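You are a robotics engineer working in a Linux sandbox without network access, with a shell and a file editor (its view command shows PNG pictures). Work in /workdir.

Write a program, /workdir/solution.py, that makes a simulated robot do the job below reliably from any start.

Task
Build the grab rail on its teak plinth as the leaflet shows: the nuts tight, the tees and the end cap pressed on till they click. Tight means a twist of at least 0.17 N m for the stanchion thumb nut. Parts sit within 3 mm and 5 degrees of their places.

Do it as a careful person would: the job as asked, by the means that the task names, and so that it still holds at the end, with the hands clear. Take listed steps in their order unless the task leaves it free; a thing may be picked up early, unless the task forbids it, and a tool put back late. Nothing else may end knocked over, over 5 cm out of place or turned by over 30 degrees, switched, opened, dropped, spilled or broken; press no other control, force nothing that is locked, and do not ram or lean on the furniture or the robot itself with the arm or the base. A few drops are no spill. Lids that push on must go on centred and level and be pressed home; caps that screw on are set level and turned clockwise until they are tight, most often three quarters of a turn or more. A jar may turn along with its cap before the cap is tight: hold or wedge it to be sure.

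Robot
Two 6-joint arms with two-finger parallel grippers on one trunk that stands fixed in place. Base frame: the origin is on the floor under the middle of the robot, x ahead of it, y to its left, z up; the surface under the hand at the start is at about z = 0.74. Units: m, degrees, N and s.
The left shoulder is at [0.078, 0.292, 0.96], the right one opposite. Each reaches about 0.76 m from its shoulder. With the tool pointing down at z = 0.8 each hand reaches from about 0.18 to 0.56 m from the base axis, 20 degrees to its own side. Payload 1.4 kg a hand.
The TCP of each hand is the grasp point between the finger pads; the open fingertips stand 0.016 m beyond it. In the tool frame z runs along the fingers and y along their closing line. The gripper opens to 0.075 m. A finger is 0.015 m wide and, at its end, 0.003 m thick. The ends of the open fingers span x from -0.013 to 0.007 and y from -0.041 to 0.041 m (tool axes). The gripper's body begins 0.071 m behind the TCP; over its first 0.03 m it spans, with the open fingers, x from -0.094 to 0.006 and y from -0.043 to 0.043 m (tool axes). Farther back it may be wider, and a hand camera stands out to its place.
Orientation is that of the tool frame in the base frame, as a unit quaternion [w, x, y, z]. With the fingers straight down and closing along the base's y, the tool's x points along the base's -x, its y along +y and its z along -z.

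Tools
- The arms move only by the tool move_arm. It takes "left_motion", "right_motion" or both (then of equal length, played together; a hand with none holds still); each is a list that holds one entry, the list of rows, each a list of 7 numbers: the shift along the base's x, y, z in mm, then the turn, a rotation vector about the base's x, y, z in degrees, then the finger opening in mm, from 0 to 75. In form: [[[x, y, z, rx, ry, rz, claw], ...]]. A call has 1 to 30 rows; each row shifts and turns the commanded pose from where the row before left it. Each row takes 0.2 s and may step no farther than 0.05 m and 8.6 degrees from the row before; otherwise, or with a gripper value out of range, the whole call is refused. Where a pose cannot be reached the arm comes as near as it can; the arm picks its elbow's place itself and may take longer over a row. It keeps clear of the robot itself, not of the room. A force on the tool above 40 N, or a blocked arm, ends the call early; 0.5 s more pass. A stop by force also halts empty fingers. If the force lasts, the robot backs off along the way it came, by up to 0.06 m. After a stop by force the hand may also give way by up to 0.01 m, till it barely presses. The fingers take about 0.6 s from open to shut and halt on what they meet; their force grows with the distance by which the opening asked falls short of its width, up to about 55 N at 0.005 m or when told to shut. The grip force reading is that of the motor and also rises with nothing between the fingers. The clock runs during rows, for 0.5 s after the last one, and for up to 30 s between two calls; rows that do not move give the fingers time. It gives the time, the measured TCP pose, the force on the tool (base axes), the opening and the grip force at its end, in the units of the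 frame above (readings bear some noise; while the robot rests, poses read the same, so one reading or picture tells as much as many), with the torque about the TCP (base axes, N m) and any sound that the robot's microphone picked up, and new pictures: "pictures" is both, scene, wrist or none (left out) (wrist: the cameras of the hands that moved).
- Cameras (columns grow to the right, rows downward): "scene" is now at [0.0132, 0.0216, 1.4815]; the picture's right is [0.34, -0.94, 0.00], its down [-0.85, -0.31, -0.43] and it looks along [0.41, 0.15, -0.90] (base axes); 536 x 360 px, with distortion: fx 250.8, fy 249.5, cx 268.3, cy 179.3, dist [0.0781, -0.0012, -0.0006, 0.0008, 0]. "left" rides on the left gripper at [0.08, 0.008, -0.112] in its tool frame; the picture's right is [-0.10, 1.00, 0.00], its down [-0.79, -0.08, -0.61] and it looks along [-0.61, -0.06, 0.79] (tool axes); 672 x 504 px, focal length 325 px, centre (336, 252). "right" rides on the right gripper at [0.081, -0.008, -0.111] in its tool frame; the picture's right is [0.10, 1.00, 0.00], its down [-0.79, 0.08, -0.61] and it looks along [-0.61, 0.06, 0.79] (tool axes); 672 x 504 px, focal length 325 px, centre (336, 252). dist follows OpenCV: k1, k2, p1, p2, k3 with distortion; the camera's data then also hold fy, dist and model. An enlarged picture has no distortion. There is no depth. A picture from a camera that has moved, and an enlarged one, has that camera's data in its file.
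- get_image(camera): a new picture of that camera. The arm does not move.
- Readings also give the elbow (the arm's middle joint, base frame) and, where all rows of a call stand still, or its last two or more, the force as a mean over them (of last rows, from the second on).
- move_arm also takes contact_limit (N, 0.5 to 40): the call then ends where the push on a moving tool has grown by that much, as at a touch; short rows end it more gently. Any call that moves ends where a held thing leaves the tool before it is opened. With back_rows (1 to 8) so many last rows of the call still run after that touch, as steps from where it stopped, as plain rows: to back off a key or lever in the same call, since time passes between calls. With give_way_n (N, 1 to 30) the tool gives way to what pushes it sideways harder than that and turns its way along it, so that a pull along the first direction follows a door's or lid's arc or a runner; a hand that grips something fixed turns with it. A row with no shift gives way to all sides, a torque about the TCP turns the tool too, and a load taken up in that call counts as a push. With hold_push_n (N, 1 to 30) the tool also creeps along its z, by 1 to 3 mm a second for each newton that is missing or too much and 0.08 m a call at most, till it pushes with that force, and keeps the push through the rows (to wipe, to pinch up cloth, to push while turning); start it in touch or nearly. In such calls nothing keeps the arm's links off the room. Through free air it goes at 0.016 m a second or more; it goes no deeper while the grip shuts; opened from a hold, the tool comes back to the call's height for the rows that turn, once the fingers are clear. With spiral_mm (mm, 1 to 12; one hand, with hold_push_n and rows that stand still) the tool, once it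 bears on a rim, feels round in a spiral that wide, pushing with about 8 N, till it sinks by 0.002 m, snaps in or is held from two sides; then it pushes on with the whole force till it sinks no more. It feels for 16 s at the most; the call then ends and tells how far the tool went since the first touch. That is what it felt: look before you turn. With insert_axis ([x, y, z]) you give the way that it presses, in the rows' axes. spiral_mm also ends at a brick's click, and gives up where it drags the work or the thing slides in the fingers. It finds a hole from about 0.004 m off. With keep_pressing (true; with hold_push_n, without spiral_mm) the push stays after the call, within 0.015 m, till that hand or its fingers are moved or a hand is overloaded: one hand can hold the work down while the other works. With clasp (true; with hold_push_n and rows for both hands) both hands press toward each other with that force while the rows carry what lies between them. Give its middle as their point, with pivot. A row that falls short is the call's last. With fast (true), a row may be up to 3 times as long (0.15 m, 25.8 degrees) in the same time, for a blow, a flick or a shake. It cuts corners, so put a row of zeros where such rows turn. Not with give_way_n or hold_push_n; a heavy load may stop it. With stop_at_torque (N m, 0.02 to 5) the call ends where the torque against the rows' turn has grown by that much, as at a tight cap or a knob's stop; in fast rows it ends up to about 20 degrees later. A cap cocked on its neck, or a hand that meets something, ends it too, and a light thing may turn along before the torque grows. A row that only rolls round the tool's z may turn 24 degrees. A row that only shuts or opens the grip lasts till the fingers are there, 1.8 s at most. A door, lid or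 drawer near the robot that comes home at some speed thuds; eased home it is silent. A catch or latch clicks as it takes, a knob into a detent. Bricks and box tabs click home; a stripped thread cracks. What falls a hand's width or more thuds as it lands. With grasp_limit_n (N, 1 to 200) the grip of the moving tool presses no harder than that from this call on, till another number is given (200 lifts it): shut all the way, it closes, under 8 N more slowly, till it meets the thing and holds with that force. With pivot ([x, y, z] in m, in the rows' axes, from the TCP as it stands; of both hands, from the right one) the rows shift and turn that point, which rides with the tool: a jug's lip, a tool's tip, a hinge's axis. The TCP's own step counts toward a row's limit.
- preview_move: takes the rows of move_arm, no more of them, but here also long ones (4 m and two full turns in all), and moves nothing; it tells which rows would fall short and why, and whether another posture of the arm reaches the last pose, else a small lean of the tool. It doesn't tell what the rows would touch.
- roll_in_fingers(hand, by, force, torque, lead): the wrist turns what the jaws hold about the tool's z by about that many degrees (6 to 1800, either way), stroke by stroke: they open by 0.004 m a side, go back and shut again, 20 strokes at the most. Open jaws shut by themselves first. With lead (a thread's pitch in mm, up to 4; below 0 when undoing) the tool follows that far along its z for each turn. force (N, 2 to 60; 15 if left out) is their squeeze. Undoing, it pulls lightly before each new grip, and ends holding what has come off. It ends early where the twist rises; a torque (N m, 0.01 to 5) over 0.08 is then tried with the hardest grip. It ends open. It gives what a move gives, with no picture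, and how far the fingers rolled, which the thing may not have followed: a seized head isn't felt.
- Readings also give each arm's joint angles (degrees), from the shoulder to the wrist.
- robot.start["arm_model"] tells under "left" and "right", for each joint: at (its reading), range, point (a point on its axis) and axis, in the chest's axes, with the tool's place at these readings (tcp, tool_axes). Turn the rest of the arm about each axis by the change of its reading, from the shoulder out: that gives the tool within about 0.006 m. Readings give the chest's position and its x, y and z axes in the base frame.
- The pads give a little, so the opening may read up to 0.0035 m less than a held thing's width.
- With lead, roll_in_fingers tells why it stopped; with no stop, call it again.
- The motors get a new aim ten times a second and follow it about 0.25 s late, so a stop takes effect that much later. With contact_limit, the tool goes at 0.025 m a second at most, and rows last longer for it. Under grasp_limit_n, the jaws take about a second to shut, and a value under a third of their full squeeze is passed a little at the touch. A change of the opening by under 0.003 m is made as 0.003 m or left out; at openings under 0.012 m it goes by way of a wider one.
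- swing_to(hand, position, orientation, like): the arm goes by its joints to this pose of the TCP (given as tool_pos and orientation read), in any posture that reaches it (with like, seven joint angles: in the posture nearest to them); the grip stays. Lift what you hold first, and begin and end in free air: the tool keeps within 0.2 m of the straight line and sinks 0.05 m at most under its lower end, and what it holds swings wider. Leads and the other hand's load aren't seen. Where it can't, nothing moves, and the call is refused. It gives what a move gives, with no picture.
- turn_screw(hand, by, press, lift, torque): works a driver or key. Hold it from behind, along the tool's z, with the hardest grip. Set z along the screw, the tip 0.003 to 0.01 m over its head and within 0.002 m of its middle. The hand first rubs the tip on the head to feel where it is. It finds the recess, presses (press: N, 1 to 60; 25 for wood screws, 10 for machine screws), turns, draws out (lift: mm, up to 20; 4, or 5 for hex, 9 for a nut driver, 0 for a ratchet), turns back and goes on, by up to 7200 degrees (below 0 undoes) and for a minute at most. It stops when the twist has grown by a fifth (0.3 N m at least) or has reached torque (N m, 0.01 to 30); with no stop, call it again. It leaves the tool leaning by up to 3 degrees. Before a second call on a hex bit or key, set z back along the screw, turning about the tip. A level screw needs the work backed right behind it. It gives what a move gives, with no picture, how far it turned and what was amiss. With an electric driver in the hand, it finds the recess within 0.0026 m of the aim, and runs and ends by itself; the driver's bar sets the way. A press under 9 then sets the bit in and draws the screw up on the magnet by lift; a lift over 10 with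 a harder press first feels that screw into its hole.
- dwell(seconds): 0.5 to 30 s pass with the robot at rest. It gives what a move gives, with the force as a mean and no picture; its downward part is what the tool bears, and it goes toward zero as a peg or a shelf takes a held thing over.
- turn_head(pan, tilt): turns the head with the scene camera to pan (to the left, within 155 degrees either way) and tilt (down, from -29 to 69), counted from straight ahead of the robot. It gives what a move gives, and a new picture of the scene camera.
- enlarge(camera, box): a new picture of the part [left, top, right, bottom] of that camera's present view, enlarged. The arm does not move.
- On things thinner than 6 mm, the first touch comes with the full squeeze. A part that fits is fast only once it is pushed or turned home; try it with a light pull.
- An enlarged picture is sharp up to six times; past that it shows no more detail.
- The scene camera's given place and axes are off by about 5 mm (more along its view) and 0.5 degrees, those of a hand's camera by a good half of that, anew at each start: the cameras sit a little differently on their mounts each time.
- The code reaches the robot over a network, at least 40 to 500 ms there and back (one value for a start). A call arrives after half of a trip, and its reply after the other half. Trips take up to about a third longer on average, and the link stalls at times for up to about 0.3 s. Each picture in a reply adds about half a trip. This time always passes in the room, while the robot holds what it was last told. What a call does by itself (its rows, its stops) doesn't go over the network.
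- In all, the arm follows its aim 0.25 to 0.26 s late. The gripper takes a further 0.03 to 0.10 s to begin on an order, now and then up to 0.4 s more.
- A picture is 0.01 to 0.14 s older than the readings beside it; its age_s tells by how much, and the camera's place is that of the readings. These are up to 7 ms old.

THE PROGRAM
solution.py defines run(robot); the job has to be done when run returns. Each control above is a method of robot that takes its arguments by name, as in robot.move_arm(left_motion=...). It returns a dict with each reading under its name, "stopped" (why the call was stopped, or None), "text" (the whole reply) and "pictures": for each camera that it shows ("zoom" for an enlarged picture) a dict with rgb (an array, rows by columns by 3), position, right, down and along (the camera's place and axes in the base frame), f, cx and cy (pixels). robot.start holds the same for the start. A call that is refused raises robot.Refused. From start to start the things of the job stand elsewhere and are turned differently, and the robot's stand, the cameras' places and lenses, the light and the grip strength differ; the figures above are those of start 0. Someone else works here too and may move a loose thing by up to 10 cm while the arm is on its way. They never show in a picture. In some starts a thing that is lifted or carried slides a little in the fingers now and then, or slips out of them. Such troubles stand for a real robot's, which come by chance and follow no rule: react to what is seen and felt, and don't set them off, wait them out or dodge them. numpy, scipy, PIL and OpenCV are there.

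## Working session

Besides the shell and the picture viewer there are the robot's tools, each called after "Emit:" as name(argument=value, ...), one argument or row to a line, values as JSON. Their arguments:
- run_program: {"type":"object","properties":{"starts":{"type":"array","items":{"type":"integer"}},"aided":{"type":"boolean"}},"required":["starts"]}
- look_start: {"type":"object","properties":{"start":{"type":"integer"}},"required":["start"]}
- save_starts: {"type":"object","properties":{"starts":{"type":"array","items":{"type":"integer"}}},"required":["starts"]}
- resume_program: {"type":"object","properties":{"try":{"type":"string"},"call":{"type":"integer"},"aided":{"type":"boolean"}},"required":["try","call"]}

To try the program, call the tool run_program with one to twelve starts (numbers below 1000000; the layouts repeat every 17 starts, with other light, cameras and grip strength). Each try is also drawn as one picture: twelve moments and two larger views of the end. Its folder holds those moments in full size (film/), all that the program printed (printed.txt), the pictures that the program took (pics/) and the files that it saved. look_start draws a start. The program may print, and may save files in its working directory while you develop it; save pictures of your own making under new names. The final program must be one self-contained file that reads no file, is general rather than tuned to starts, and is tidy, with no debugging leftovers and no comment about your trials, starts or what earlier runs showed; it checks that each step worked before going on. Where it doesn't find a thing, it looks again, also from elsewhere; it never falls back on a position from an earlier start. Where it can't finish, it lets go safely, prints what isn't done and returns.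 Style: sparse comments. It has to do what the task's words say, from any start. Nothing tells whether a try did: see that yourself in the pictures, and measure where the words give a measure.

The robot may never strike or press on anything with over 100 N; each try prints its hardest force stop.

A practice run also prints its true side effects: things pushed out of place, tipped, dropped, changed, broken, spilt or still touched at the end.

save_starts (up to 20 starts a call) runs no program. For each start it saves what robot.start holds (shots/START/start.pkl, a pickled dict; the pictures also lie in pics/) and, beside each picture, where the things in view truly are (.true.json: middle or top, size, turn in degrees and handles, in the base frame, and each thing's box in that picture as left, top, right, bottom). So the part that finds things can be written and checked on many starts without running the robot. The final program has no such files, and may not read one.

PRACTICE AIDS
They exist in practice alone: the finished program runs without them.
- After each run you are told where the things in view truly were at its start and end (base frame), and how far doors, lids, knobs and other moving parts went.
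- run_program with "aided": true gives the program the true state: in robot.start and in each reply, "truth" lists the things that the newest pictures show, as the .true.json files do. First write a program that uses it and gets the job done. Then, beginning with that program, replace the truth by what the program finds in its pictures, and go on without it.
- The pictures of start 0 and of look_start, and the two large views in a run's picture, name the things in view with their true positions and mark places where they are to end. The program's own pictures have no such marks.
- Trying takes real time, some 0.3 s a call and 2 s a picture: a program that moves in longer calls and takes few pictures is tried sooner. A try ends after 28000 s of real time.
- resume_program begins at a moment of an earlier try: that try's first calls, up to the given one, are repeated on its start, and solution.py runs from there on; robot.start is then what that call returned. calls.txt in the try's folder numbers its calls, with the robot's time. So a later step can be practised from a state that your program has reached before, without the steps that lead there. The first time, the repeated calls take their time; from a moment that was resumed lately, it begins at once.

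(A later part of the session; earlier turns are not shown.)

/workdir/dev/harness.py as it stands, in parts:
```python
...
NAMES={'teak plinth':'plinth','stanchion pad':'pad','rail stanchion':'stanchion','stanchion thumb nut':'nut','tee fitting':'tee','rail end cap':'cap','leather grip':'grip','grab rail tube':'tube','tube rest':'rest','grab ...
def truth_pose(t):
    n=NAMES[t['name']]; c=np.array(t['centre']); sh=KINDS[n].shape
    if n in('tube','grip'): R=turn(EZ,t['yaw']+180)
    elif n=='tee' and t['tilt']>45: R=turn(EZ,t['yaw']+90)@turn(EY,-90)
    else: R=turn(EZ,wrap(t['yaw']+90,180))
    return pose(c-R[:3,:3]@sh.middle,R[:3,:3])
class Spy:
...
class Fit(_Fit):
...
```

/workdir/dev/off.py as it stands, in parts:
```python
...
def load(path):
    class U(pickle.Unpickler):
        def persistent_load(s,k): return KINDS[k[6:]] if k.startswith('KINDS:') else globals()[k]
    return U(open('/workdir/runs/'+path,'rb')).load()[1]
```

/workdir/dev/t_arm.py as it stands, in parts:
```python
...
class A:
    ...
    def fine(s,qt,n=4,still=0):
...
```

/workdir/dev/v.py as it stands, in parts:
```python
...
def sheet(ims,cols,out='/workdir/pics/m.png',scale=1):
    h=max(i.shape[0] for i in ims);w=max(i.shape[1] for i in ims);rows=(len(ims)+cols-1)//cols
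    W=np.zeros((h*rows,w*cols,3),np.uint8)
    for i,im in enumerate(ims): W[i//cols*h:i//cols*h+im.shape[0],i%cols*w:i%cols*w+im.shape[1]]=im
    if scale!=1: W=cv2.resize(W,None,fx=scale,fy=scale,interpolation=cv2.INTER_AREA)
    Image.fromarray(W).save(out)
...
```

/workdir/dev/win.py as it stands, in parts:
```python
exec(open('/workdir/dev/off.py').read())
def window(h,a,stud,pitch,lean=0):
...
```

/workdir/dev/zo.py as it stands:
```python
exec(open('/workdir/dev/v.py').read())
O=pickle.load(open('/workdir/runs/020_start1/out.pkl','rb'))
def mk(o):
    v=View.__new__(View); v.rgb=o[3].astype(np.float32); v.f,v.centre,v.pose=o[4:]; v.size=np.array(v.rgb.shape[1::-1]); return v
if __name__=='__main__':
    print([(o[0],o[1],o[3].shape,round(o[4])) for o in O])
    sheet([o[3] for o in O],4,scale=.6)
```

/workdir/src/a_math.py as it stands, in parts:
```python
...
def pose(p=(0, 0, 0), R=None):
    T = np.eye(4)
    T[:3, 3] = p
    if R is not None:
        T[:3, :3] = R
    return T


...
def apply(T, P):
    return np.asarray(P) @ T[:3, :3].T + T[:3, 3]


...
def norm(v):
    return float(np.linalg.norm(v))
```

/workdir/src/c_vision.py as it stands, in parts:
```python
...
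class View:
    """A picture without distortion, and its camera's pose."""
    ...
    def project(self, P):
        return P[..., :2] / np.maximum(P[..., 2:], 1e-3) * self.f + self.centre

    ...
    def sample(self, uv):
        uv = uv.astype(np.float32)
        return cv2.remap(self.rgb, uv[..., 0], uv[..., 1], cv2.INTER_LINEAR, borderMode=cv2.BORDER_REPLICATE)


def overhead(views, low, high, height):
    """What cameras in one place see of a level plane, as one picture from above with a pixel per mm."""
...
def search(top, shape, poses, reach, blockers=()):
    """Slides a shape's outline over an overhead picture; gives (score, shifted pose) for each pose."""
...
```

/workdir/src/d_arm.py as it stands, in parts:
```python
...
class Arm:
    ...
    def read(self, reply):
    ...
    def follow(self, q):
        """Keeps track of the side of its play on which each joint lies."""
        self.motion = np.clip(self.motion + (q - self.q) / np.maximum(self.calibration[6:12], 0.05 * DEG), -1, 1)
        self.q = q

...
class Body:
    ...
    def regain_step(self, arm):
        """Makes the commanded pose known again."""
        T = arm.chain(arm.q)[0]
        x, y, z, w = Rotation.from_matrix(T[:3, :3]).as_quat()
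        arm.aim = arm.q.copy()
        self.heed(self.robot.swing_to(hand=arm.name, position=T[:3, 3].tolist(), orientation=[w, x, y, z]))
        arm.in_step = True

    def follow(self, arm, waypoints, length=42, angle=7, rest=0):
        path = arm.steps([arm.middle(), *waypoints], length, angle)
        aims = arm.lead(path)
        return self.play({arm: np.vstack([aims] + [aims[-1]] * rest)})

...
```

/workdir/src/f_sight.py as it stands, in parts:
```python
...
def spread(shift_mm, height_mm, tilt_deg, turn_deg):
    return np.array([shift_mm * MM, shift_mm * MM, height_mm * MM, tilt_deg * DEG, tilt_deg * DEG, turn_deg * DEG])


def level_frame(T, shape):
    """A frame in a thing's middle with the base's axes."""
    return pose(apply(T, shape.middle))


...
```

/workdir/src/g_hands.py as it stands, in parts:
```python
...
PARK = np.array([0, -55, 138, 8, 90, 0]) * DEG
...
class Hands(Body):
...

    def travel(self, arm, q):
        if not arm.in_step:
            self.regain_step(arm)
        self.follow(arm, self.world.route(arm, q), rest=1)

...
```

View /workdir/pics/m.png

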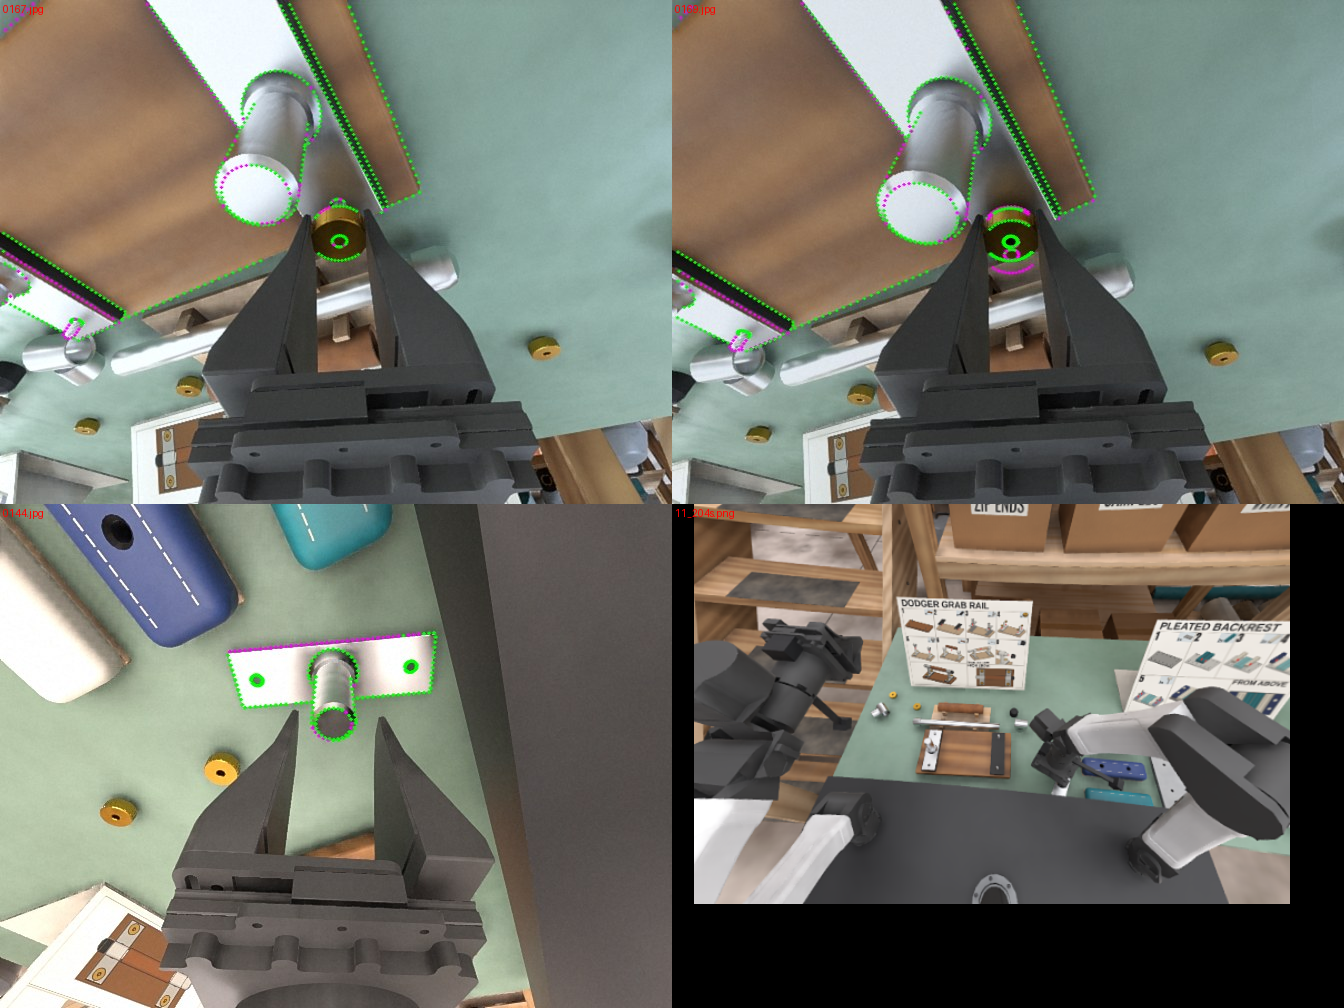

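```bash
cd /workdir
for d in runs/0*; do n=$(ls $d/pics 2>/dev/null| grep -c zoom); [ $n -gt 0 ] && echo -n "$d:$n "; done; echo; f=$(ls runs/00*/pics/*zoom.png | tail -1); python3 -c "
from PIL import Image;import sys;print(Image.open('$f').size)"; cat ${f%.png}.json | cut -c1-600; cat dev/zo2.py
```

```text
runs/009_start1:42 runs/019_start1:10 runs/020_start1:16 
(536, 357)
{"position": [0.0226, 0.0001, 1.4866], "right": [0.0015, -1.0, 0.0], "down": [-0.8653, -0.0013, -0.5012], "along": [0.5012, 0.0007, -0.8653], "f": 1954.5, "cx": 176.0, "cy": 293.5, "age_s": 0.086}
exec(open('/workdir/dev/zo.py').read().split("if __name__")[0])
from scipy.optimize import minimize
def nut(r,zb,ch,rb,rh): return Shape([Solid(lathe([(r,zb),(r,14-ch),(r-ch,14)],n=48),'any'),Solid(lathe([(rb,0),(rb,zb)],n=48),'any')],[(circle(rh,14),EZ,'any')])
ims=[]
for zb in (3,4,5):
  for i in (0,5,6):
    o=O[i]; v=mk(o); sh=nut(12.2,zb,.6,7,3.3)
    best=None
    for dx,dy in itertools.product((-6,-3,0,3,6),repeat=2):
        f=Fit(v,shift(dx*MM,dy*MM)@o[2],[(sh,FLAT)],spread(8,6,.5,1e-3),(3,2,1,.5,.3,.2))
        if best is None or f.count>best.count: best=f
    print(zb,i,round(best.share,2),(best.pose[:3,3]-o[2][:3,3])/MM); ims.append(draw(best))
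sheet(ims,3,scale=.75)
```

```bash
cd /workdir && python3 - <<'EOF'
p='src/g_hands.py'; s=open(p).read()
s=s.replace('''    def travel(self, arm, q):''','''    def wake(self):
        """Folds both arms out of the scene camera's view; a hand that stands out to the side is lifted in over the stair rail."""
        for arm in self.arms:
            high = np.array([0, -35, 80, 0, 90, 0]) * DEG
            over = [arm.q + np.array([0, -18, 0, -25, 0, 0]) * DEG, np.r_[arm.q[0], high[1:]], high] if arm.q[0] < -10 * DEG else []
            self.follow(arm, over + [PARK])
            self.regain_step(arm)

    def travel(self, arm, q):''')
open(p,'w').write(s)
EOF
cat > solution.py <<'EOF'
import glob
for _f in sorted(glob.glob('/workdir/src/*.py'))+['/workdir/dev/harness.py']: exec(compile(open(_f).read(),_f,'exec'))
def run(robot):
    global SPY
    SPY=robot=Spy(robot); h=Job(robot); h.wake()
    r=robot.turn_head(pan=0,tilt=58); out=dict(truth=r['truth']+robot.start['truth'],scene=r['pictures']['scene'],start=robot.start,q=[a.q for a in h.arms])
    out['whole']=robot.enlarge(camera='scene',box=[0,0,536,360])['pictures']['zoom']
    out['tiles']=[robot.enlarge(camera='scene',box=[u,v,u+141,v+100])['pictures']['zoom'] for v in (98,190) for u in (66,198,330)]
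    pickle.dump(out,open('survey.pkl','wb'))
EOF
```

```text
(no output)
```

Emit:
run_program(
  starts=[19,20,21,22,24,27,28,32,33],
  aided=true,
)

```text
start 19: the program ran to its end; ended at 12 s after 12 calls; force stops 0; side effects: none; picture: runs/029_start19/film.png
truly, at the start (base frame, m): teak plinth middle [0.254, 0.108, 0.763], turned -84.0 degrees; stanchion pad middle [0.236, 0.356, 0.744], turned 94.0 degrees; rail stanchion middle [0.284, 0.441, 0.773], turned -65.0 degrees; stanchion pad middle [0.228, -0.099, 0.744], turned -79.0 degrees; rail stanchion middle [0.295, -0.17, 0.773], turned -86.0 degrees; leather grip middle [0.443, 0.108, 0.769], turned -179.0 degrees; grab rail tube middle [0.385, 0.115, 0.764], turned -179.0 degrees; tee fitting middle [0.4, 0.464, 0.755], turned 129.0 degrees; tee fitting middle [0.461, -0.212, 0.755], turned -176.0 degrees; stanchion thumb nut middle [0.45, 0.341, 0.747], turned -135.0 degrees; stanchion thumb nut middle [0.421, 0.395, 0.747], turned 21.0 degrees; stanchion thumb nut middle [0.419, -0.063, 0.747], turned 32.0 degrees; stanchion thumb nut middle [0.504, -0.123, 0.747], turned -24.0 degrees; rail end cap middle [0.333, -0.082, 0.753], turned 12.0 degrees; tube rest middle [0.414, 0.108, 0.755], turned -89.0 degrees; grab rail leaflet middle [0.616, 0.179, 0.873], turned -99.0 degrees
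truly, at the end (base frame, m): teak plinth middle [0.254, 0.108, 0.763], turned -84.0 degrees; stanchion pad middle [0.236, 0.356, 0.744], turned 94.0 degrees; rail stanchion middle [0.284, 0.441, 0.773], turned -65.0 degrees; stanchion pad middle [0.228, -0.099, 0.744], turned -79.0 degrees; rail stanchion middle [0.295, -0.17, 0.773], turned -86.0 degrees; leather grip middle [0.443, 0.108, 0.769], turned -179.0 degrees; grab rail tube middle [0.385, 0.115, 0.764], turned -179.0 degrees; tee fitting middle [0.4, 0.464, 0.755], turned 129.0 degrees; tee fitting middle [0.461, -0.212, 0.755], turned -176.0 degrees; stanchion thumb nut middle [0.45, 0.341, 0.747], turned -135.0 degrees; stanchion thumb nut middle [0.421, 0.395, 0.747], turned 21.0 degrees; stanchion thumb nut middle [0.419, -0.063, 0.747], turned 32.0 degrees; stanchion thumb nut middle [0.504, -0.123, 0.747], turned -24.0 degrees; rail end cap middle [0.333, -0.082, 0.753], turned 12.0 degrees; white vinyl pleat middle [0.36, -0.318, 0.756], turned 0.0 degrees; blue vinyl bolster middle [0.275, -0.318, 0.759], turned 0.0 degrees

start 20: the program ran to its end; ended at 15 s after 13 calls; force stops 0; side effects: none; picture: runs/029_start20/film.png
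truly, at the start (base frame, m): teak plinth middle [0.331, 0.089, 0.763], turned -96.0 degrees; stanchion pad middle [0.335, 0.288, 0.744], turned -86.0 degrees; rail stanchion middle [0.407, 0.361, 0.773], turned 83.0 degrees; stanchion pad middle [0.351, -0.129, 0.744], turned -90.0 degrees; rail stanchion middle [0.311, -0.215, 0.773], turned 86.0 degrees; leather grip middle [0.531, 0.062, 0.769], turned -179.0 degrees; grab rail tube middle [0.472, 0.07, 0.764], turned -179.0 degrees; tee fitting middle [0.551, 0.231, 0.755], turned -167.0 degrees; tee fitting middle [0.603, -0.264, 0.755], turned 45.0 degrees; stanchion thumb nut middle [0.515, 0.288, 0.747], turned -90.0 degrees; stanchion thumb nut middle [0.454, 0.288, 0.747], turned -85.0 degrees; stanchion thumb nut middle [0.465, -0.162, 0.747], turned -97.0 degrees; stanchion thumb nut middle [0.488, -0.105, 0.747], turned 113.0 degrees; rail end cap middle [0.554, -0.075, 0.753], turned -6.0 degrees; teal vinyl pleat middle [0.29, -0.368, 0.756], turned 0.0 degrees; blue vinyl bolster middle [0.375, -0.368, 0.759], turned 0.0 degrees
truly, at the end (base frame, m): teak plinth middle [0.331, 0.089, 0.763], turned -96.0 degrees; stanchion pad middle [0.335, 0.288, 0.744], turned -86.0 degrees; rail stanchion middle [0.407, 0.361, 0.773], turned 83.0 degrees; stanchion pad middle [0.351, -0.129, 0.744], turned -90.0 degrees; rail stanchion middle [0.311, -0.215, 0.773], turned 86.0 degrees; leather grip middle [0.531, 0.062, 0.769], turned -179.0 degrees; grab rail tube middle [0.472, 0.07, 0.764], turned -179.0 degrees; tee fitting middle [0.551, 0.231, 0.755], turned -167.0 degrees; tee fitting middle [0.603, -0.264, 0.755], turned 45.0 degrees; stanchion thumb nut middle [0.515, 0.288, 0.747], turned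 -90.0 degrees; stanchion thumb nut middle [0.454, 0.288, 0.747], turned -85.0 degrees; stanchion thumb nut middle [0.465, -0.162, 0.747], turned -97.0 degrees; stanchion thumb nut middle [0.488, -0.105, 0.747], turned 113.0 degrees; rail end cap middle [0.554, -0.075, 0.753], turned -6.0 degrees; blue vinyl bolster middle [0.375, -0.368, 0.759], turned 0.0 degrees; teal vinyl pleat middle [0.29, -0.368, 0.756], turned 0.0 degrees

start 21: the program ran to its end; ended at 11 s after 12 calls; force stops 0; side effects: none; picture: runs/029_start21/film.png
truly, at the start (base frame, m): teak plinth middle [0.239, 0.114, 0.763], turned -100.0 degrees; stanchion pad middle [0.245, 0.312, 0.744], turned -84.0 degrees; rail stanchion middle [0.273, 0.411, 0.773], turned -117.0 degrees; stanchion pad middle [0.24, -0.085, 0.744], turned -93.0 degrees; rail stanchion middle [0.211, -0.161, 0.773], turned -78.0 degrees; leather grip middle [0.456, 0.143, 0.769], turned 178.0 degrees; grab rail tube middle [0.398, 0.153, 0.764], turned 178.0 degrees; tee fitting middle [0.527, 0.395, 0.755], turned -28.0 degrees; tee fitting middle [0.365, -0.103, 0.755], turned -113.0 degrees; stanchion thumb nut middle [0.452, 0.284, 0.747], turned -62.0 degrees; stanchion thumb nut middle [0.397, 0.345, 0.747], turned -97.0 degrees; stanchion thumb nut middle [0.471, -0.064, 0.747], turned 178.0 degrees; stanchion thumb nut middle [0.436, -0.181, 0.747], turned -26.0 degrees; rail end cap middle [0.486, -0.157, 0.753], turned 82.0 degrees; blue vinyl bolster middle [0.275, -0.318, 0.759], turned 0.0 degrees; white vinyl pleat middle [0.36, -0.318, 0.756], turned 0.0 degrees
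truly, at the end (base frame, m): teak plinth middle [0.239, 0.114, 0.763], turned -100.0 degrees; stanchion pad middle [0.245, 0.312, 0.744], turned -84.0 degrees; rail stanchion middle [0.273, 0.411, 0.773], turned -117.0 degrees; stanchion pad middle [0.24, -0.085, 0.744], turned -93.0 degrees; rail stanchion middle [0.211, -0.161, 0.773], turned -78.0 degrees; leather grip middle [0.456, 0.143, 0.769], turned 178.0 degrees; grab rail tube middle [0.398, 0.153, 0.764], turned 178.0 degrees; tee fitting middle [0.527, 0.395, 0.755], turned -28.0 degrees; tee fitting middle [0.365, -0.103, 0.755], turned -113.0 degrees; stanchion thumb nut middle [0.452, 0.284, 0.747], turned -62.0 degrees; stanchion thumb nut middle [0.397, 0.345, 0.747], turned -97.0 degrees; stanchion thumb nut middle [0.471, -0.064, 0.747], turned 178.0 degrees; stanchion thumb nut middle [0.436, -0.181, 0.747], turned -26.0 degrees; rail end cap middle [0.486, -0.157, 0.753], turned 82.0 degrees; white vinyl pleat middle [0.36, -0.318, 0.756], turned 0.0 degrees; blue vinyl bolster middle [0.275, -0.318, 0.759], turned 0.0 degrees

start 22: the program ran to its end; ended at 20 s after 13 calls; force stops 0; side effects: none; picture: runs/029_start22/film.png
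truly, at the start (base frame, m): teak plinth middle [0.417, 0.147, 0.763], turned -92.0 degrees; stanchion pad middle [0.372, 0.343, 0.744], turned -85.0 degrees; rail stanchion middle [0.418, 0.409, 0.773], turned -92.0 degrees; stanchion pad middle [0.394, -0.058, 0.744], turned -96.0 degrees; rail stanchion middle [0.362, -0.163, 0.773], turned -108.0 degrees; leather grip middle [0.595, 0.199, 0.769], turned -177.0 degrees; grab rail tube middle [0.536, 0.204, 0.764], turned -177.0 degrees; tee fitting middle [0.535, 0.419, 0.755], turned 106.0 degrees; tee fitting middle [0.504, -0.145, 0.755], turned 104.0 degrees; stanchion thumb nut middle [0.653, 0.401, 0.747], turned 117.0 degrees; stanchion thumb nut middle [0.584, -0.238, 0.747], turned 161.0 degrees; stanchion thumb nut middle [0.609, -0.067, 0.747], turned 150.0 degrees; rail end cap middle [0.621, -0.002, 0.753], turned -137.0 degrees; teal vinyl pleat middle [0.34, -0.318, 0.756], turned 0.0 degrees; blue vinyl bolster middle [0.425, -0.318, 0.759], turned 0.0 degrees; white vinyl pleat middle [0.51, -0.318, 0.756], turned 0.0 degrees
truly, at the end (base frame, m): teak plinth middle [0.417, 0.147, 0.763], turned -92.0 degrees; stanchion pad middle [0.372, 0.343, 0.744], turned -85.0 degrees; rail stanchion middle [0.418, 0.409, 0.773], turned -92.0 degrees; stanchion pad middle [0.394, -0.058, 0.744], turned -96.0 degrees; rail stanchion middle [0.362, -0.163, 0.773], turned -108.0 degrees; leather grip middle [0.595, 0.199, 0.769], turned -177.0 degrees; grab rail tube middle [0.536, 0.204, 0.764], turned -177.0 degrees; tee fitting middle [0.535, 0.419, 0.755], turned 106.0 degrees; tee fitting middle [0.504, -0.145, 0.755], turned 104.0 degrees; stanchion thumb nut middle [0.653, 0.401, 0.747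], turned 117.0 degrees; stanchion thumb nut middle [0.601, 0.456, 0.747], turned -71.0 degrees; stanchion thumb nut middle [0.584, -0.238, 0.747], turned 161.0 degrees; stanchion thumb nut middle [0.609, -0.067, 0.747], turned 150.0 degrees; rail end cap middle [0.621, -0.002, 0.753], turned -137.0 degrees; teal vinyl pleat middle [0.34, -0.318, 0.756], turned 0.0 degrees; blue vinyl bolster middle [0.425, -0.318, 0.759], turned 0.0 degrees

start 24: the program ran to its end; ended at 17 s after 13 calls; force stops 0; side effects: none; picture: runs/029_start24/film.png
truly, at the start (base frame, m): teak plinth middle [0.429, 0.027, 0.763], turned -97.0 degrees; stanchion pad middle [0.453, 0.221, 0.744], turned -91.0 degrees; rail stanchion middle [0.409, 0.319, 0.773], turned 124.0 degrees; stanchion pad middle [0.528, -0.174, 0.744], turned -98.0 degrees; rail stanchion middle [0.438, -0.248, 0.773], turned -89.0 degrees; leather grip middle [0.622, 0.028, 0.769], turned 179.0 degrees; grab rail tube middle [0.564, 0.037, 0.764], turned 179.0 degrees; tee fitting middle [0.531, 0.332, 0.755], turned -27.0 degrees; tee fitting middle [0.584, -0.27, 0.755], turned -152.0 degrees; stanchion thumb nut middle [0.596, 0.245, 0.747], turned 30.0 degrees; stanchion thumb nut middle [0.646, 0.255, 0.747], turned 72.0 degrees; stanchion thumb nut middle [0.759, -0.186, 0.747], turned 155.0 degrees; stanchion thumb nut middle [0.458, -0.302, 0.747], turned 110.0 degrees; rail end cap middle [0.654, -0.191, 0.753], turned -56.0 degrees; teal vinyl pleat middle [0.39, -0.418, 0.756], turned 0.0 degrees; blue vinyl bolster middle [0.475, -0.418, 0.759], turned 0.0 degrees
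truly, at the end (base frame, m): teak plinth middle [0.429, 0.027, 0.763], turned -97.0 degrees; stanchion pad middle [0.453, 0.221, 0.744], turned -91.0 degrees; rail stanchion middle [0.409, 0.319, 0.773], turned 124.0 degrees; stanchion pad middle [0.528, -0.174, 0.744], turned -98.0 degrees; rail stanchion middle [0.438, -0.248, 0.773], turned -89.0 degrees; leather grip middle [0.622, 0.028, 0.769], turned 179.0 degrees; grab rail tube middle [0.564, 0.037, 0.764], turned 179.0 degrees; tee fitting middle [0.531, 0.332, 0.755], turned -27.0 degrees; tee fitting middle [0.584, -0.27, 0.755], turned -152.0 degrees; stanchion thumb nut middle [0.596, 0.245, 0.747], turned 30.0 degrees; stanchion thumb nut middle [0.646, 0.255, 0.747], turned 72.0 degrees; stanchion thumb nut middle [0.759, -0.186, 0.747], turned 155.0 degrees; stanchion thumb nut middle [0.458, -0.302, 0.747], turned 110.0 degrees; rail end cap middle [0.654, -0.191, 0.753], turned -56.0 degrees; teal vinyl pleat middle [0.39, -0.418, 0.756], turned 0.0 degrees; blue vinyl bolster middle [0.475, -0.418, 0.759], turned 0.0 degrees

start 27: the program ran to its end; ended at 16 s after 13 calls; force stops 0; side effects: none; picture: runs/029_start27/film.png
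truly, at the start (base frame, m): teak plinth middle [0.394, 0.134, 0.763], turned -91.0 degrees; stanchion pad middle [0.392, 0.329, 0.744], turned -88.0 degrees; rail stanchion middle [0.369, 0.39, 0.773], turned -92.0 degrees; stanchion pad middle [0.425, -0.058, 0.744], turned -103.0 degrees; rail stanchion middle [0.377, -0.137, 0.773], turned -95.0 degrees; leather grip middle [0.599, 0.144, 0.769], turned -178.0 degrees; grab rail tube middle [0.541, 0.15, 0.764], turned -178.0 degrees; tee fitting middle [0.526, -0.175, 0.755], turned 11.0 degrees; stanchion thumb nut middle [0.399, 0.448, 0.747], turned -4.0 degrees; stanchion thumb nut middle [0.501, 0.381, 0.747], turned -79.0 degrees; stanchion thumb nut middle [0.424, -0.196, 0.747], turned -18.0 degrees; stanchion thumb nut middle [0.586, -0.173, 0.747], turned -60.0 degrees; rail end cap middle [0.597, -0.099, 0.753], turned 55.0 degrees; teal vinyl pleat middle [0.34, -0.318, 0.756], turned 0.0 degrees; blue vinyl bolster middle [0.425, -0.318, 0.759], turned 0.0 degrees; backrest backer middle [0.42, -0.605, 0.754], turned -90.0 degrees
truly, at the end (base frame, m): teak plinth middle [0.394, 0.134, 0.763], turned -91.0 degrees; stanchion pad middle [0.392, 0.329, 0.744], turned -88.0 degrees; rail stanchion middle [0.369, 0.39, 0.773], turned -92.0 degrees; stanchion pad middle [0.425, -0.058, 0.744], turned -103.0 degrees; rail stanchion middle [0.377, -0.137, 0.773], turned -95.0 degrees; leather grip middle [0.599, 0.144, 0.769], turned -178.0 degrees; grab rail tube middle [0.541, 0.15, 0.764], turned -178.0 degrees; tee fitting middle [0.644, 0.377, 0.755], turned -53.0 degrees; tee fitting middle [0.526, -0.175, 0.755], turned 11.0 degrees; stanchion thumb nut middle [0.399, 0.448, 0.747],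 turned -4.0 degrees; stanchion thumb nut middle [0.501, 0.381, 0.747], turned -79.0 degrees; stanchion thumb nut middle [0.424, -0.196, 0.747], turned -18.0 degrees; stanchion thumb nut middle [0.586, -0.173, 0.747], turned -60.0 degrees; rail end cap middle [0.597, -0.099, 0.753], turned 55.0 degrees; teal vinyl pleat middle [0.34, -0.318, 0.756], turned 0.0 degrees; blue vinyl bolster middle [0.425, -0.318, 0.759], turned 0.0 degrees

start 28: the program ran to its end; ended at 15 s after 12 calls; force stops 0; side effects: none; picture: runs/029_start28/film.png
truly, at the start (base frame, m): teak plinth middle [0.217, 0.118, 0.763], turned -87.0 degrees; stanchion pad middle [0.224, 0.321, 0.744], turned -95.0 degrees; rail stanchion middle [0.231, 0.411, 0.773], turned -93.0 degrees; stanchion pad middle [0.208, -0.088, 0.744], turned -91.0 degrees; rail stanchion middle [0.225, -0.175, 0.773], turned 71.0 degrees; leather grip middle [0.416, 0.163, 0.769], turned -172.0 degrees; grab rail tube middle [0.358, 0.163, 0.764], turned -172.0 degrees; tee fitting middle [0.41, 0.43, 0.755], turned 44.0 degrees; tee fitting middle [0.392, -0.048, 0.765], turned -93.0 degrees; stanchion thumb nut middle [0.482, 0.41, 0.747], turned -22.0 degrees; stanchion thumb nut middle [0.442, 0.314, 0.747], turned 79.0 degrees; stanchion thumb nut middle [0.443, -0.14, 0.747], turned -167.0 degrees; stanchion thumb nut middle [0.334, -0.142, 0.747], turned -82.0 degrees; rail end cap middle [0.447, -0.025, 0.753], turned 141.0 degrees; tube rest middle [0.388, 0.159, 0.755], turned -82.0 degrees; grab rail leaflet middle [0.636, 0.154, 0.873], turned -88.0 degrees
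truly, at the end (base frame, m): teak plinth middle [0.217, 0.118, 0.763], turned -87.0 degrees; stanchion pad middle [0.224, 0.321, 0.744], turned -95.0 degrees; rail stanchion middle [0.231, 0.411, 0.773], turned -93.0 degrees; stanchion pad middle [0.208, -0.088, 0.744], turned -91.0 degrees; rail stanchion middle [0.225, -0.175, 0.773], turned 71.0 degrees; leather grip middle [0.416, 0.163, 0.769], turned -172.0 degrees; grab rail tube middle [0.358, 0.163, 0.764], turned -172.0 degrees; tee fitting middle [0.41, 0.43, 0.755], turned 44.0 degrees; tee fitting middle [0.392, -0.048, 0.765], turned -93.0 degrees; stanchion thumb nut middle [0.482, 0.41, 0.747], turned -22.0 degrees; stanchion thumb nut middle [0.442, 0.314, 0.747], turned 79.0 degrees; stanchion thumb nut middle [0.443, -0.14, 0.747], turned -167.0 degrees; stanchion thumb nut middle [0.334, -0.142, 0.747], turned -82.0 degrees; rail end cap middle [0.447, -0.025, 0.753], turned 141.0 degrees; white vinyl pleat middle [0.36, -0.318, 0.756], turned 0.0 degrees; blue vinyl bolster middle [0.275, -0.318, 0.759], turned 0.0 degrees

start 32: the program ran to its end; ended at 17 s after 13 calls; force stops 0; side effects: none; picture: runs/029_start32/film.png
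truly, at the start (base frame, m): teak plinth middle [0.41, 0.136, 0.763], turned 94.0 degrees; stanchion pad middle [0.422, 0.321, 0.744], turned -92.0 degrees; rail stanchion middle [0.47, 0.408, 0.773], turned -109.0 degrees; stanchion pad middle [0.368, -0.062, 0.744], turned -102.0 degrees; rail stanchion middle [0.351, -0.143, 0.773], turned -90.0 degrees; leather grip middle [0.599, 0.131, 0.769], turned 178.0 degrees; grab rail tube middle [0.541, 0.142, 0.764], turned 178.0 degrees; tee fitting middle [0.682, 0.33, 0.755], turned 32.0 degrees; tee fitting middle [0.487, -0.1, 0.755], turned -60.0 degrees; stanchion thumb nut middle [0.36, 0.471, 0.747], turned -180.0 degrees; stanchion thumb nut middle [0.468, -0.186, 0.747], turned -84.0 degrees; stanchion thumb nut middle [0.617, -0.114, 0.747], turned 35.0 degrees; rail end cap middle [0.563, -0.051, 0.753], turned 53.0 degrees; teal vinyl pleat middle [0.34, -0.318, 0.756], turned 0.0 degrees; blue vinyl bolster middle [0.425, -0.318, 0.759], turned 0.0 degrees; backrest backer middle [0.42, -0.605, 0.754], turned -90.0 degrees
truly, at the end (base frame, m): teak plinth middle [0.41, 0.136, 0.763], turned 94.0 degrees; stanchion pad middle [0.422, 0.321, 0.744], turned -92.0 degrees; rail stanchion middle [0.47, 0.408, 0.773], turned -109.0 degrees; stanchion pad middle [0.368, -0.062, 0.744], turned -102.0 degrees; rail stanchion middle [0.351, -0.143, 0.773], turned -90.0 degrees; leather grip middle [0.599, 0.131, 0.769], turned 178.0 degrees; grab rail tube middle [0.541, 0.142, 0.764], turned 178.0 degrees; tee fitting middle [0.682, 0.33, 0.755], turned 32.0 degrees; tee fitting middle [0.487, -0.1, 0.755], turned -60.0 degrees; stanchion thumb nut middle [0.69, 0.424, 0.747], turned -77.0 degrees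; stanchion thumb nut middle [0.36, 0.471, 0.747], turned -180.0 degrees; stanchion thumb nut middle [0.468, -0.186, 0.747], turned -84.0 degrees; stanchion thumb nut middle [0.617, -0.114, 0.747], turned 35.0 degrees; rail end cap middle [0.563, -0.051, 0.753], turned 53.0 degrees; teal vinyl pleat middle [0.34, -0.318, 0.756], turned 0.0 degrees; blue vinyl bolster middle [0.425, -0.318, 0.759], turned 0.0 degrees

start 33: the program ran to its end; ended at 12 s after 12 calls; force stops 0; side effects: none; picture: runs/029_start33/film.png
truly, at the start (base frame, m): teak plinth middle [0.323, -0.028, 0.763], turned -87.0 degrees; stanchion pad middle [0.371, 0.158, 0.744], turned -89.0 degrees; rail stanchion middle [0.335, 0.242, 0.773], turned 119.0 degrees; stanchion pad middle [0.32, -0.232, 0.744], turned -90.0 degrees; rail stanchion middle [0.31, -0.314, 0.773], turned -65.0 degrees; leather grip middle [0.518, -0.042, 0.769], turned 172.0 degrees; grab rail tube middle [0.462, -0.026, 0.764], turned 172.0 degrees; tee fitting middle [0.445, 0.294, 0.755], turned -80.0 degrees; tee fitting middle [0.443, -0.321, 0.755], turned -171.0 degrees; stanchion thumb nut middle [0.578, 0.273, 0.747], turned -146.0 degrees; stanchion thumb nut middle [0.524, 0.249, 0.747], turned 156.0 degrees; stanchion thumb nut middle [0.505, -0.209, 0.747], turned 81.0 degrees; stanchion thumb nut middle [0.624, -0.325, 0.747], turned -62.0 degrees; rail end cap middle [0.42, -0.209, 0.753], turned 177.0 degrees; blue vinyl bolster middle [0.375, -0.468, 0.759], turned 0.0 degrees; tube rest middle [0.489, -0.038, 0.755], turned -98.0 degrees
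truly, at the end (base frame, m): teak plinth middle [0.323, -0.028, 0.763], turned -87.0 degrees; stanchion pad middle [0.371, 0.158, 0.744], turned -89.0 degrees; rail stanchion middle [0.335, 0.242, 0.773], turned 119.0 degrees; stanchion pad middle [0.32, -0.232, 0.744], turned -90.0 degrees; rail stanchion middle [0.31, -0.314, 0.773], turned -65.0 degrees; leather grip middle [0.518, -0.042, 0.769], turned 172.0 degrees; grab rail tube middle [0.462, -0.026, 0.764], turned 172.0 degrees; tee fitting middle [0.445, 0.294, 0.755], turned -80.0 degrees; tee fitting middle [0.443, -0.321, 0.755], turned -171.0 degrees; stanchion thumb nut middle [0.578, 0.273, 0.747], turned -146.0 degrees; stanchion thumb nut middle [0.524, 0.249, 0.747], turned 156.0 degrees; stanchion thumb nut middle [0.505, -0.209, 0.747], turned 81.0 degrees; stanchion thumb nut middle [0.624, -0.325, 0.747], turned -62.0 degrees; rail end cap middle [0.42, -0.209, 0.753], turned 177.0 degrees; blue vinyl bolster middle [0.375, -0.468, 0.759], turned 0.0 degrees; teal vinyl pleat middle [0.29, -0.468, 0.756], turned 0.0 degrees
```

```bash
cd /workdir && cat > /tmp/t4.py <<'EOF'
exec(open('/workdir/dev/v.py').read())
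ims=[]
for s in (19,20,22,24,28,33):
    d=pickle.load(open(f'/workdir/runs/029_start{s}/survey.pkl','rb'))
    views=[View(t) for t in d['tiles']]
    w=overhead([View(d['whole'])],(.1,-.7),(1.0,.65),TABLE); top=overhead(views,(.1,-.7),(1.0,.65),TABLE)
    rgb=np.where(top.valid[...,None],top.rgb,w.rgb*.7)
    ims.append(np.rot90(rgb).astype(np.uint8))
sheet(ims,2,scale=.55)
EOF
python3 /tmp/t4.py
```

```text
(no output)
```

View /workdir/pics/m.png

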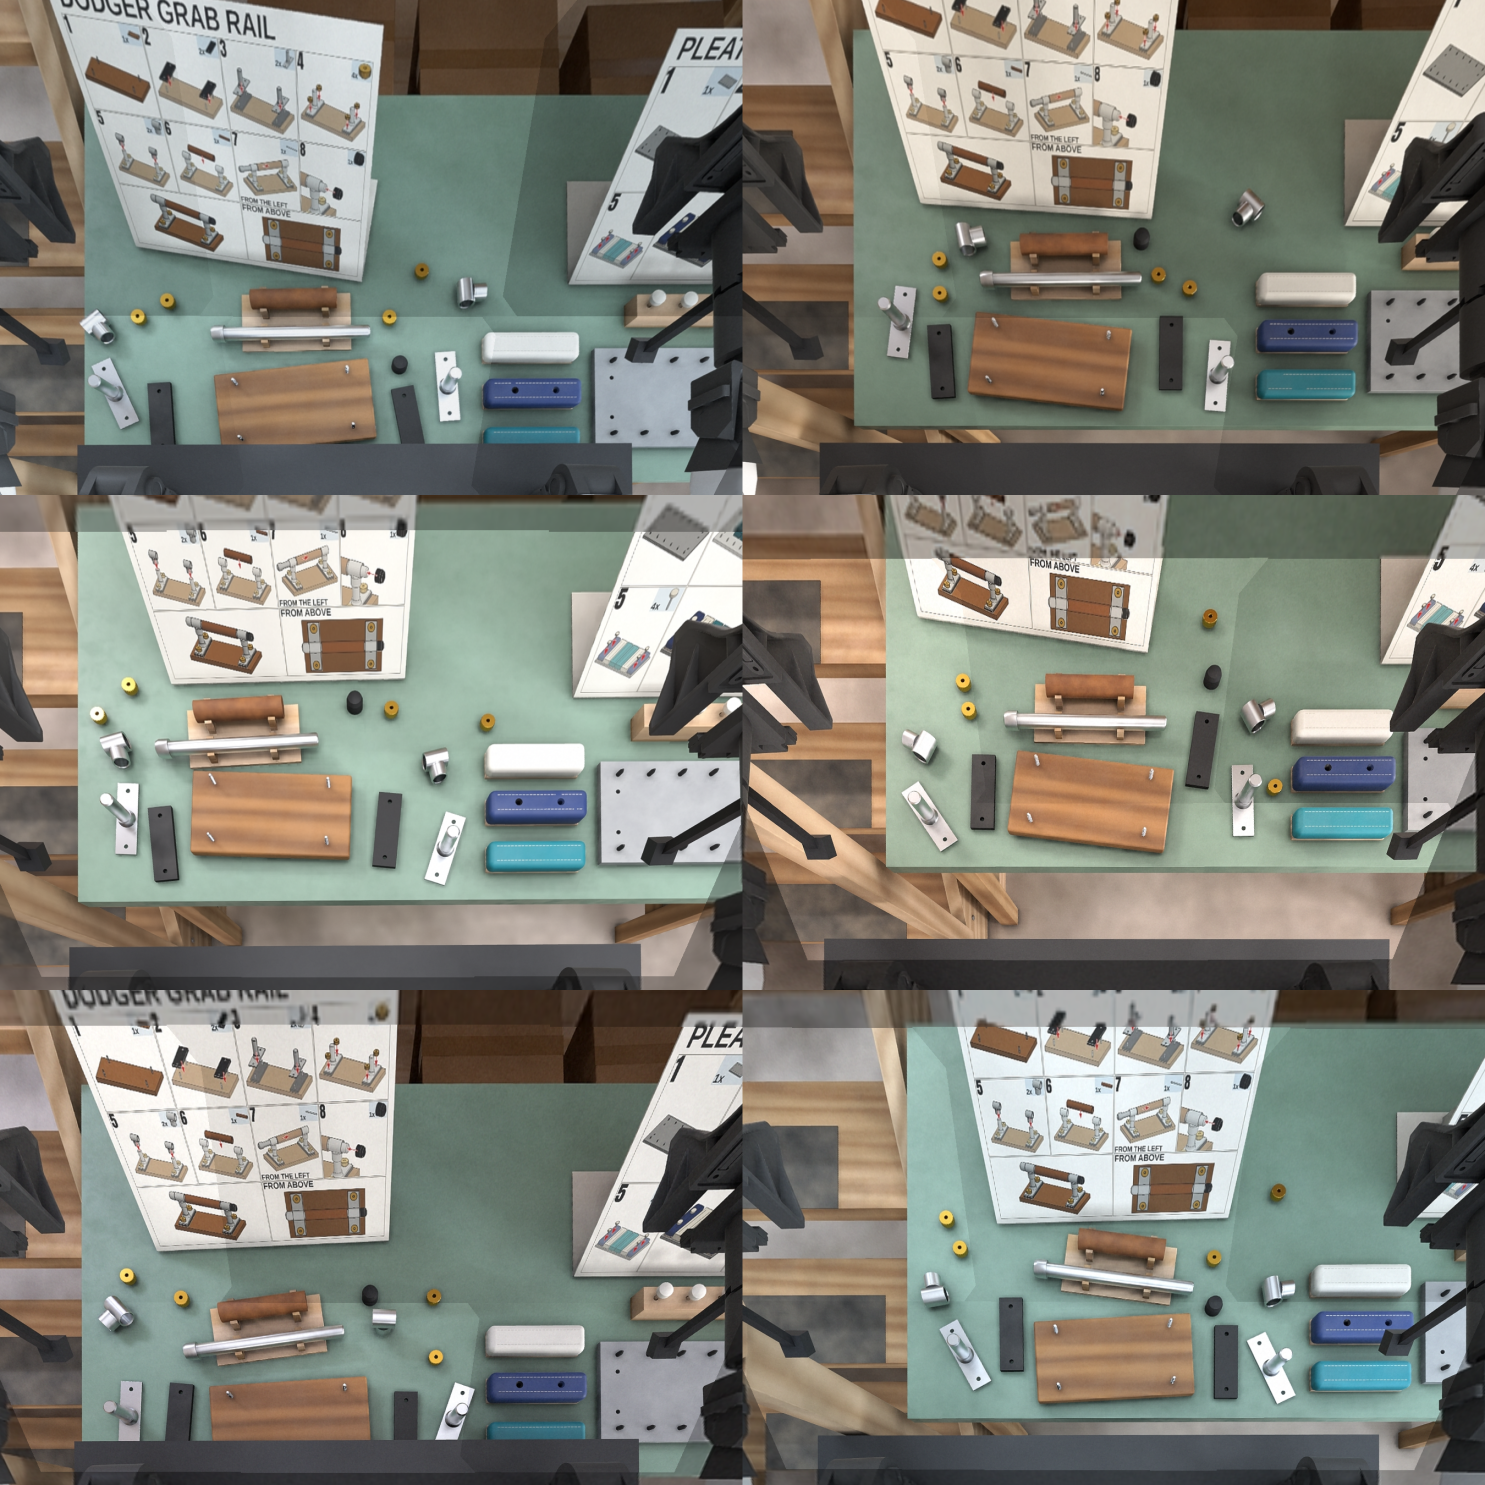

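```bash
cd /workdir && cat > dev/sv.py <<'EOF'
exec(open('/workdir/dev/off.py').read())
def data(s):
    d=pickle.load(open(glob.glob(f'/workdir/runs/*_start{s}/survey.pkl')[0],'rb')); T={}
    for t in d['truth']+lay_things(s%17)+lay_things(s%17+17):
        if not any(k[0]==t['name'] and norm(np.subtract(k[1],t['centre']))<.01 for k in T): T[t['name'],tuple(t['centre'])]=t
    d['truth']=list(T.values()); return d
SET=(19,20,21,22,24,27,28,32,33)
EOF
cat > /tmp/t5.py <<'EOF'
exec(open('/workdir/dev/sv.py').read())
S={}; E=[]
for s in SET:
    d=data(s); views=[View(t) for t in d['tiles']]; W=View(d['scene'])
    for v in views:
        uv=np.stack(np.meshgrid(np.arange(0,v.size[0],8),np.arange(0,v.size[1],8)),-1)
        v.rgb*=np.median((W.sample((uv-v.centre)/v.f*W.f+W.centre)+3)/(v.sample(uv)+3),(0,1))
    top=overhead(views,(.14,-.48),(.92,.53),TABLE+.01); L=np.log(cv2.GaussianBlur(top.rgb,(0,0),1.2)+8)
    F=np.stack([L[...,0]-L[...,1],L[...,2]-L[...,1],L[...,1]],-1)
    g=top.valid&(F[...,0]<-.08)&(F[...,1]<0); m=np.median(F[g],0); F-=m
    S.setdefault('table',[]).append(F[g][::50]); offs=[]
    for t in d['truth']:
        if t['name'] in NAMES and NAMES[t['name']]!='leaflet':
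            n=NAMES[t['name']]; T=truth_pose(t); sh=KINDS[n].shape
            fr=level_frame(T,sh); sc,T2=search(top,sh,[T],.016,[(ROBOT_PLATE,FLAT,.005)])[0]; fr=level_frame(T2,sh)
            f=Fit(top,fr,[(sh,inv(fr)@T2)],spread(4,.01,.01,1),(3,2,1),[(ROBOT_PLATE,FLAT,.005)]); T2=f.pose@inv(fr)@T2
            if n in('plinth','pad','nut','cap'): offs.append(np.r_[T[:2,3],(T2-T)[:2,3]]/MM)
            M=np.zeros(top.valid.shape,np.uint8)
            for so in sh.solids: cv2.fillConvexPoly(M,cv2.convexHull(top.project(apply(inv(top.pose)@T2,so.points)).round().astype(np.int32)),1)
            M=cv2.erode(M,np.ones((5,5)))*(top.places[...,0]>.2)
            S.setdefault(n,[]).append(F[M>0][::max(1,int(M.sum()/300))])
    offs=np.array(offs); A=np.c_[np.ones(len(offs)),offs[:,:2]-(350,50)]; c=np.linalg.lstsq(A,offs[:,2:],rcond=None)[0]
    # plate edge
    tp=overhead(views,(.10,-.46),(.22,.46),.893); G=cv2.GaussianBlur(tp.rgb,(0,0),1).mean(-1)
    ex=[np.abs(np.gradient(np.median(G[int(460-y-30):int(460-y+30)],0)))[30:90].argmax()+130 for y in(250,0,-250)]
    ey=np.abs(np.gradient(np.median(G[:,40:48],1)))
    print(s,'table',m,'off',c[0],'scale',c[1:].ravel()*100,'plate',ex,460-ey[:110].argmax(),460-810-ey[810:].argmax(),views[0].pose[:3,3],W.f)
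for n,v in S.items(): v=np.vstack(v); print(n,*[np.percentile(v[:,k],(2,15,50,85,98)) for k in range(3)])
EOF
python3 /tmp/t5.py
```

```text
19 table [-0.2  -0.06  4.91] off [-1.59  4.6 ] scale [-1.52  0.44 -0.13 -1.81] plate [np.int64(158), np.int64(165), np.int64(159)] 405 -396 [ 0.03 -0.    1.49] 205.6
20 table [-0.12 -0.14  4.77] off [-16.  16.] scale [-0. -0.  0.  0.] plate [np.int64(184), np.int64(159), np.int64(159)] 406 -407 [ 0.02 -0.    1.49] 207.3
21 table [-0.13 -0.12  5.02] off [-16.  16.] scale [-0.  0. -0.  0.] plate [np.int64(153), np.int64(153), np.int64(172)] 404 -414 [0.02 0.   1.49] 199.3
22 table [-0.14 -0.09  5.24] off [-16.  16.] scale [-0.  0.  0.  0.] plate [np.int64(175), np.int64(149), np.int64(150)] 417 -410 [0.02 0.   1.49] 239.9
24 table [-0.1  -0.13  5.08] off [-16.  16.] scale [-0.  0.  0. -0.] plate [np.int64(159), np.int64(158), np.int64(158)] 400 -418 [0.02 0.   1.49] 267.0
27 table [-0.13 -0.08  4.95] off [-16.  16.] scale [ 0. -0.  0. -0.] plate [np.int64(157), np.int64(158), np.int64(159)] 415 -398 [0.02 0.   1.49] 252.9
28 table [-0.15 -0.07  5.  ] off [-16.  16.] scale [-0. -0.  0.  0.] plate [np.int64(148), np.int64(149), np.int64(150)] 410 -407 [ 0.02 -0.    1.49] 239.4
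32 table [-0.09 -0.11  5.  ] off [-16.  16.] scale [ 0. -0.  0.  0.] plate [np.int64(156), np.int64(157), np.int64(158)] 408 -407 [0.02 0.   1.49] 226.5
33 table [-0.2  -0.05  5.11] off [-16.  16.] scale [ 0. -0. -0.  0.] plate [np.int64(180), np.int64(181), np.int64(157)] 409 -403 [ 0.02 -0.    1.49] 242.3
table [-0.02 -0.01  0.    0.01  0.04] [-0.04 -0.02 -0.    0.01  0.04] [-0.45 -0.14 -0.    0.08  0.16]
plinth [0.   0.41 0.43 0.45 0.47] [-0.25 -0.22 -0.18 -0.13  0.02] [-0.75 -0.37 -0.28 -0.16 -0.09]
pad [-0.01  0.    0.14  0.16  0.17] [-0.01  0.01  0.1   0.12  0.13] [-1.04 -0.83 -0.75 -0.05  0.05]
stanchion [-0.01 -0.    0.11  0.16  0.19] [-0.    0.01  0.07  0.12  0.14] [-0.43 -0.15  0.04  0.35  0.52]
grip [0.28 0.32 0.51 0.55 0.56] [-0.31 -0.28 -0.21 -0.08 -0.05] [-1.05 -0.86 -0.48 -0.24  0.13]
tube [-0.02  0.    0.19  0.31  0.35] [-0.15 -0.06 -0.01  0.07  0.1 ] [-0.7  -0.51 -0.27  0.11  0.43]
tee [-0.03 -0.01  0.03  0.15  0.18] [-0.01 -0.    0.04  0.1   0.12] [-0.97 -0.44 -0.07  0.29  0.52]
nut [-0.01 -0.01  0.01  0.31  0.45] [-0.89 -0.69 -0.    0.02  0.05] [-0.63 -0.38 -0.04  0.12  0.29]
cap [-0.01 -0.    0.01  0.14  0.17] [-0.01 -0.01  0.    0.1   0.12] [-1.6  -1.35 -0.27 -0.04  0.02]
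rest [-0.01  0.1   0.29  0.38  0.55] [-0.3  -0.16 -0.05  0.04  0.11] [-0.86 -0.5  -0.19  0.13  0.46]
```

```bash
cd /workdir && sed -i 's/(ROBOT_PLATE,FLAT,.005)/(Shape(ROBOT_PLATE.solids[:1]),FLAT,.005)/g; s/print(s,.table.,m,/print(s,/; s/,views\[0\].pose\[:3,3\],W.f)/)/; s/ex=\[np.abs/ex=[int(np.abs/; s/\[30:90\].argmax()+130 for/[30:70].argmax()+130) for/' /tmp/t5.py && python3 /tmp/t5.py
```

```text
19 off [-1.59  4.6 ] scale [-1.52  0.44 -0.13 -1.81] plate [158, 165, 159] 405 -396
20 off [5.02 0.58] scale [-0.04  0.07  0.3  -0.48] plate [160, 159, 159] 406 -407
21 off [-2.11 -4.61] scale [ 0.25  0.04  0.02 -0.04] plate [153, 153, 153] 404 -414
22 off [-7.25  5.59] scale [ 0.07  0.57 -0.51  0.5 ] plate [147, 149, 150] 417 -410
24 off [ 3.65 -9.86] scale [ 0.51 -0.03 -0.16  0.19] plate [159, 158, 158] 400 -418
27 off [2.89 9.79] scale [-0.59  1.02 -0.47 -0.18] plate [157, 158, 159] 415 -398
28 off [-7.52  2.42] scale [-0.35  0.65 -0.28 -0.09] plate [148, 149, 150] 410 -407
32 off [2.11 0.2 ] scale [ 0.43  0.81 -0.3   0.  ] plate [156, 157, 158] 408 -407
33 off [0.14 3.03] scale [-0.5   0.33 -0.3  -0.7 ] plate [156, 157, 157] 409 -403
table [-0.02 -0.01  0.    0.01  0.04] [-0.04 -0.02 -0.    0.01  0.04] [-0.45 -0.14 -0.    0.08  0.16]
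plinth [0.38 0.42 0.44 0.45 0.47] [-0.26 -0.22 -0.19 -0.16 -0.12] [-0.57 -0.36 -0.28 -0.17 -0.11]
pad [0.09 0.14 0.15 0.16 0.17] [0.07 0.1  0.11 0.12 0.14] [-1.17 -0.85 -0.79 -0.73 -0.67]
stanchion [0.01 0.11 0.14 0.17 0.2 ] [0.03 0.07 0.1  0.13 0.15] [-0.49 -0.1   0.23  0.43  0.54]
grip [0.41 0.49 0.53 0.55 0.57] [-0.31 -0.28 -0.23 -0.19 -0.13] [-0.93 -0.66 -0.4  -0.31 -0.17]
tube [0.01 0.13 0.15 0.19 0.25] [-0.05  0.02  0.09  0.11  0.13] [-0.45 -0.26  0.26  0.45  0.59]
tee [-0.02  0.08  0.14  0.17  0.22] [-0.01  0.04  0.09  0.12  0.14] [-1.03 -0.37  0.11  0.45  0.54]
nut [0.14 0.29 0.38 0.44 0.54] [-1.   -0.86 -0.77 -0.64 -0.12] [-1.02 -0.5  -0.03  0.2   0.35]
cap [0.06 0.11 0.14 0.16 0.18] [0.03 0.08 0.1  0.12 0.13] [-1.59 -1.39 -1.01 -0.83 -0.7 ]
rest [0.13 0.18 0.31 0.52 0.56] [-0.3  -0.23 -0.06  0.06  0.12] [-0.89 -0.55 -0.22  0.19  0.51]
```

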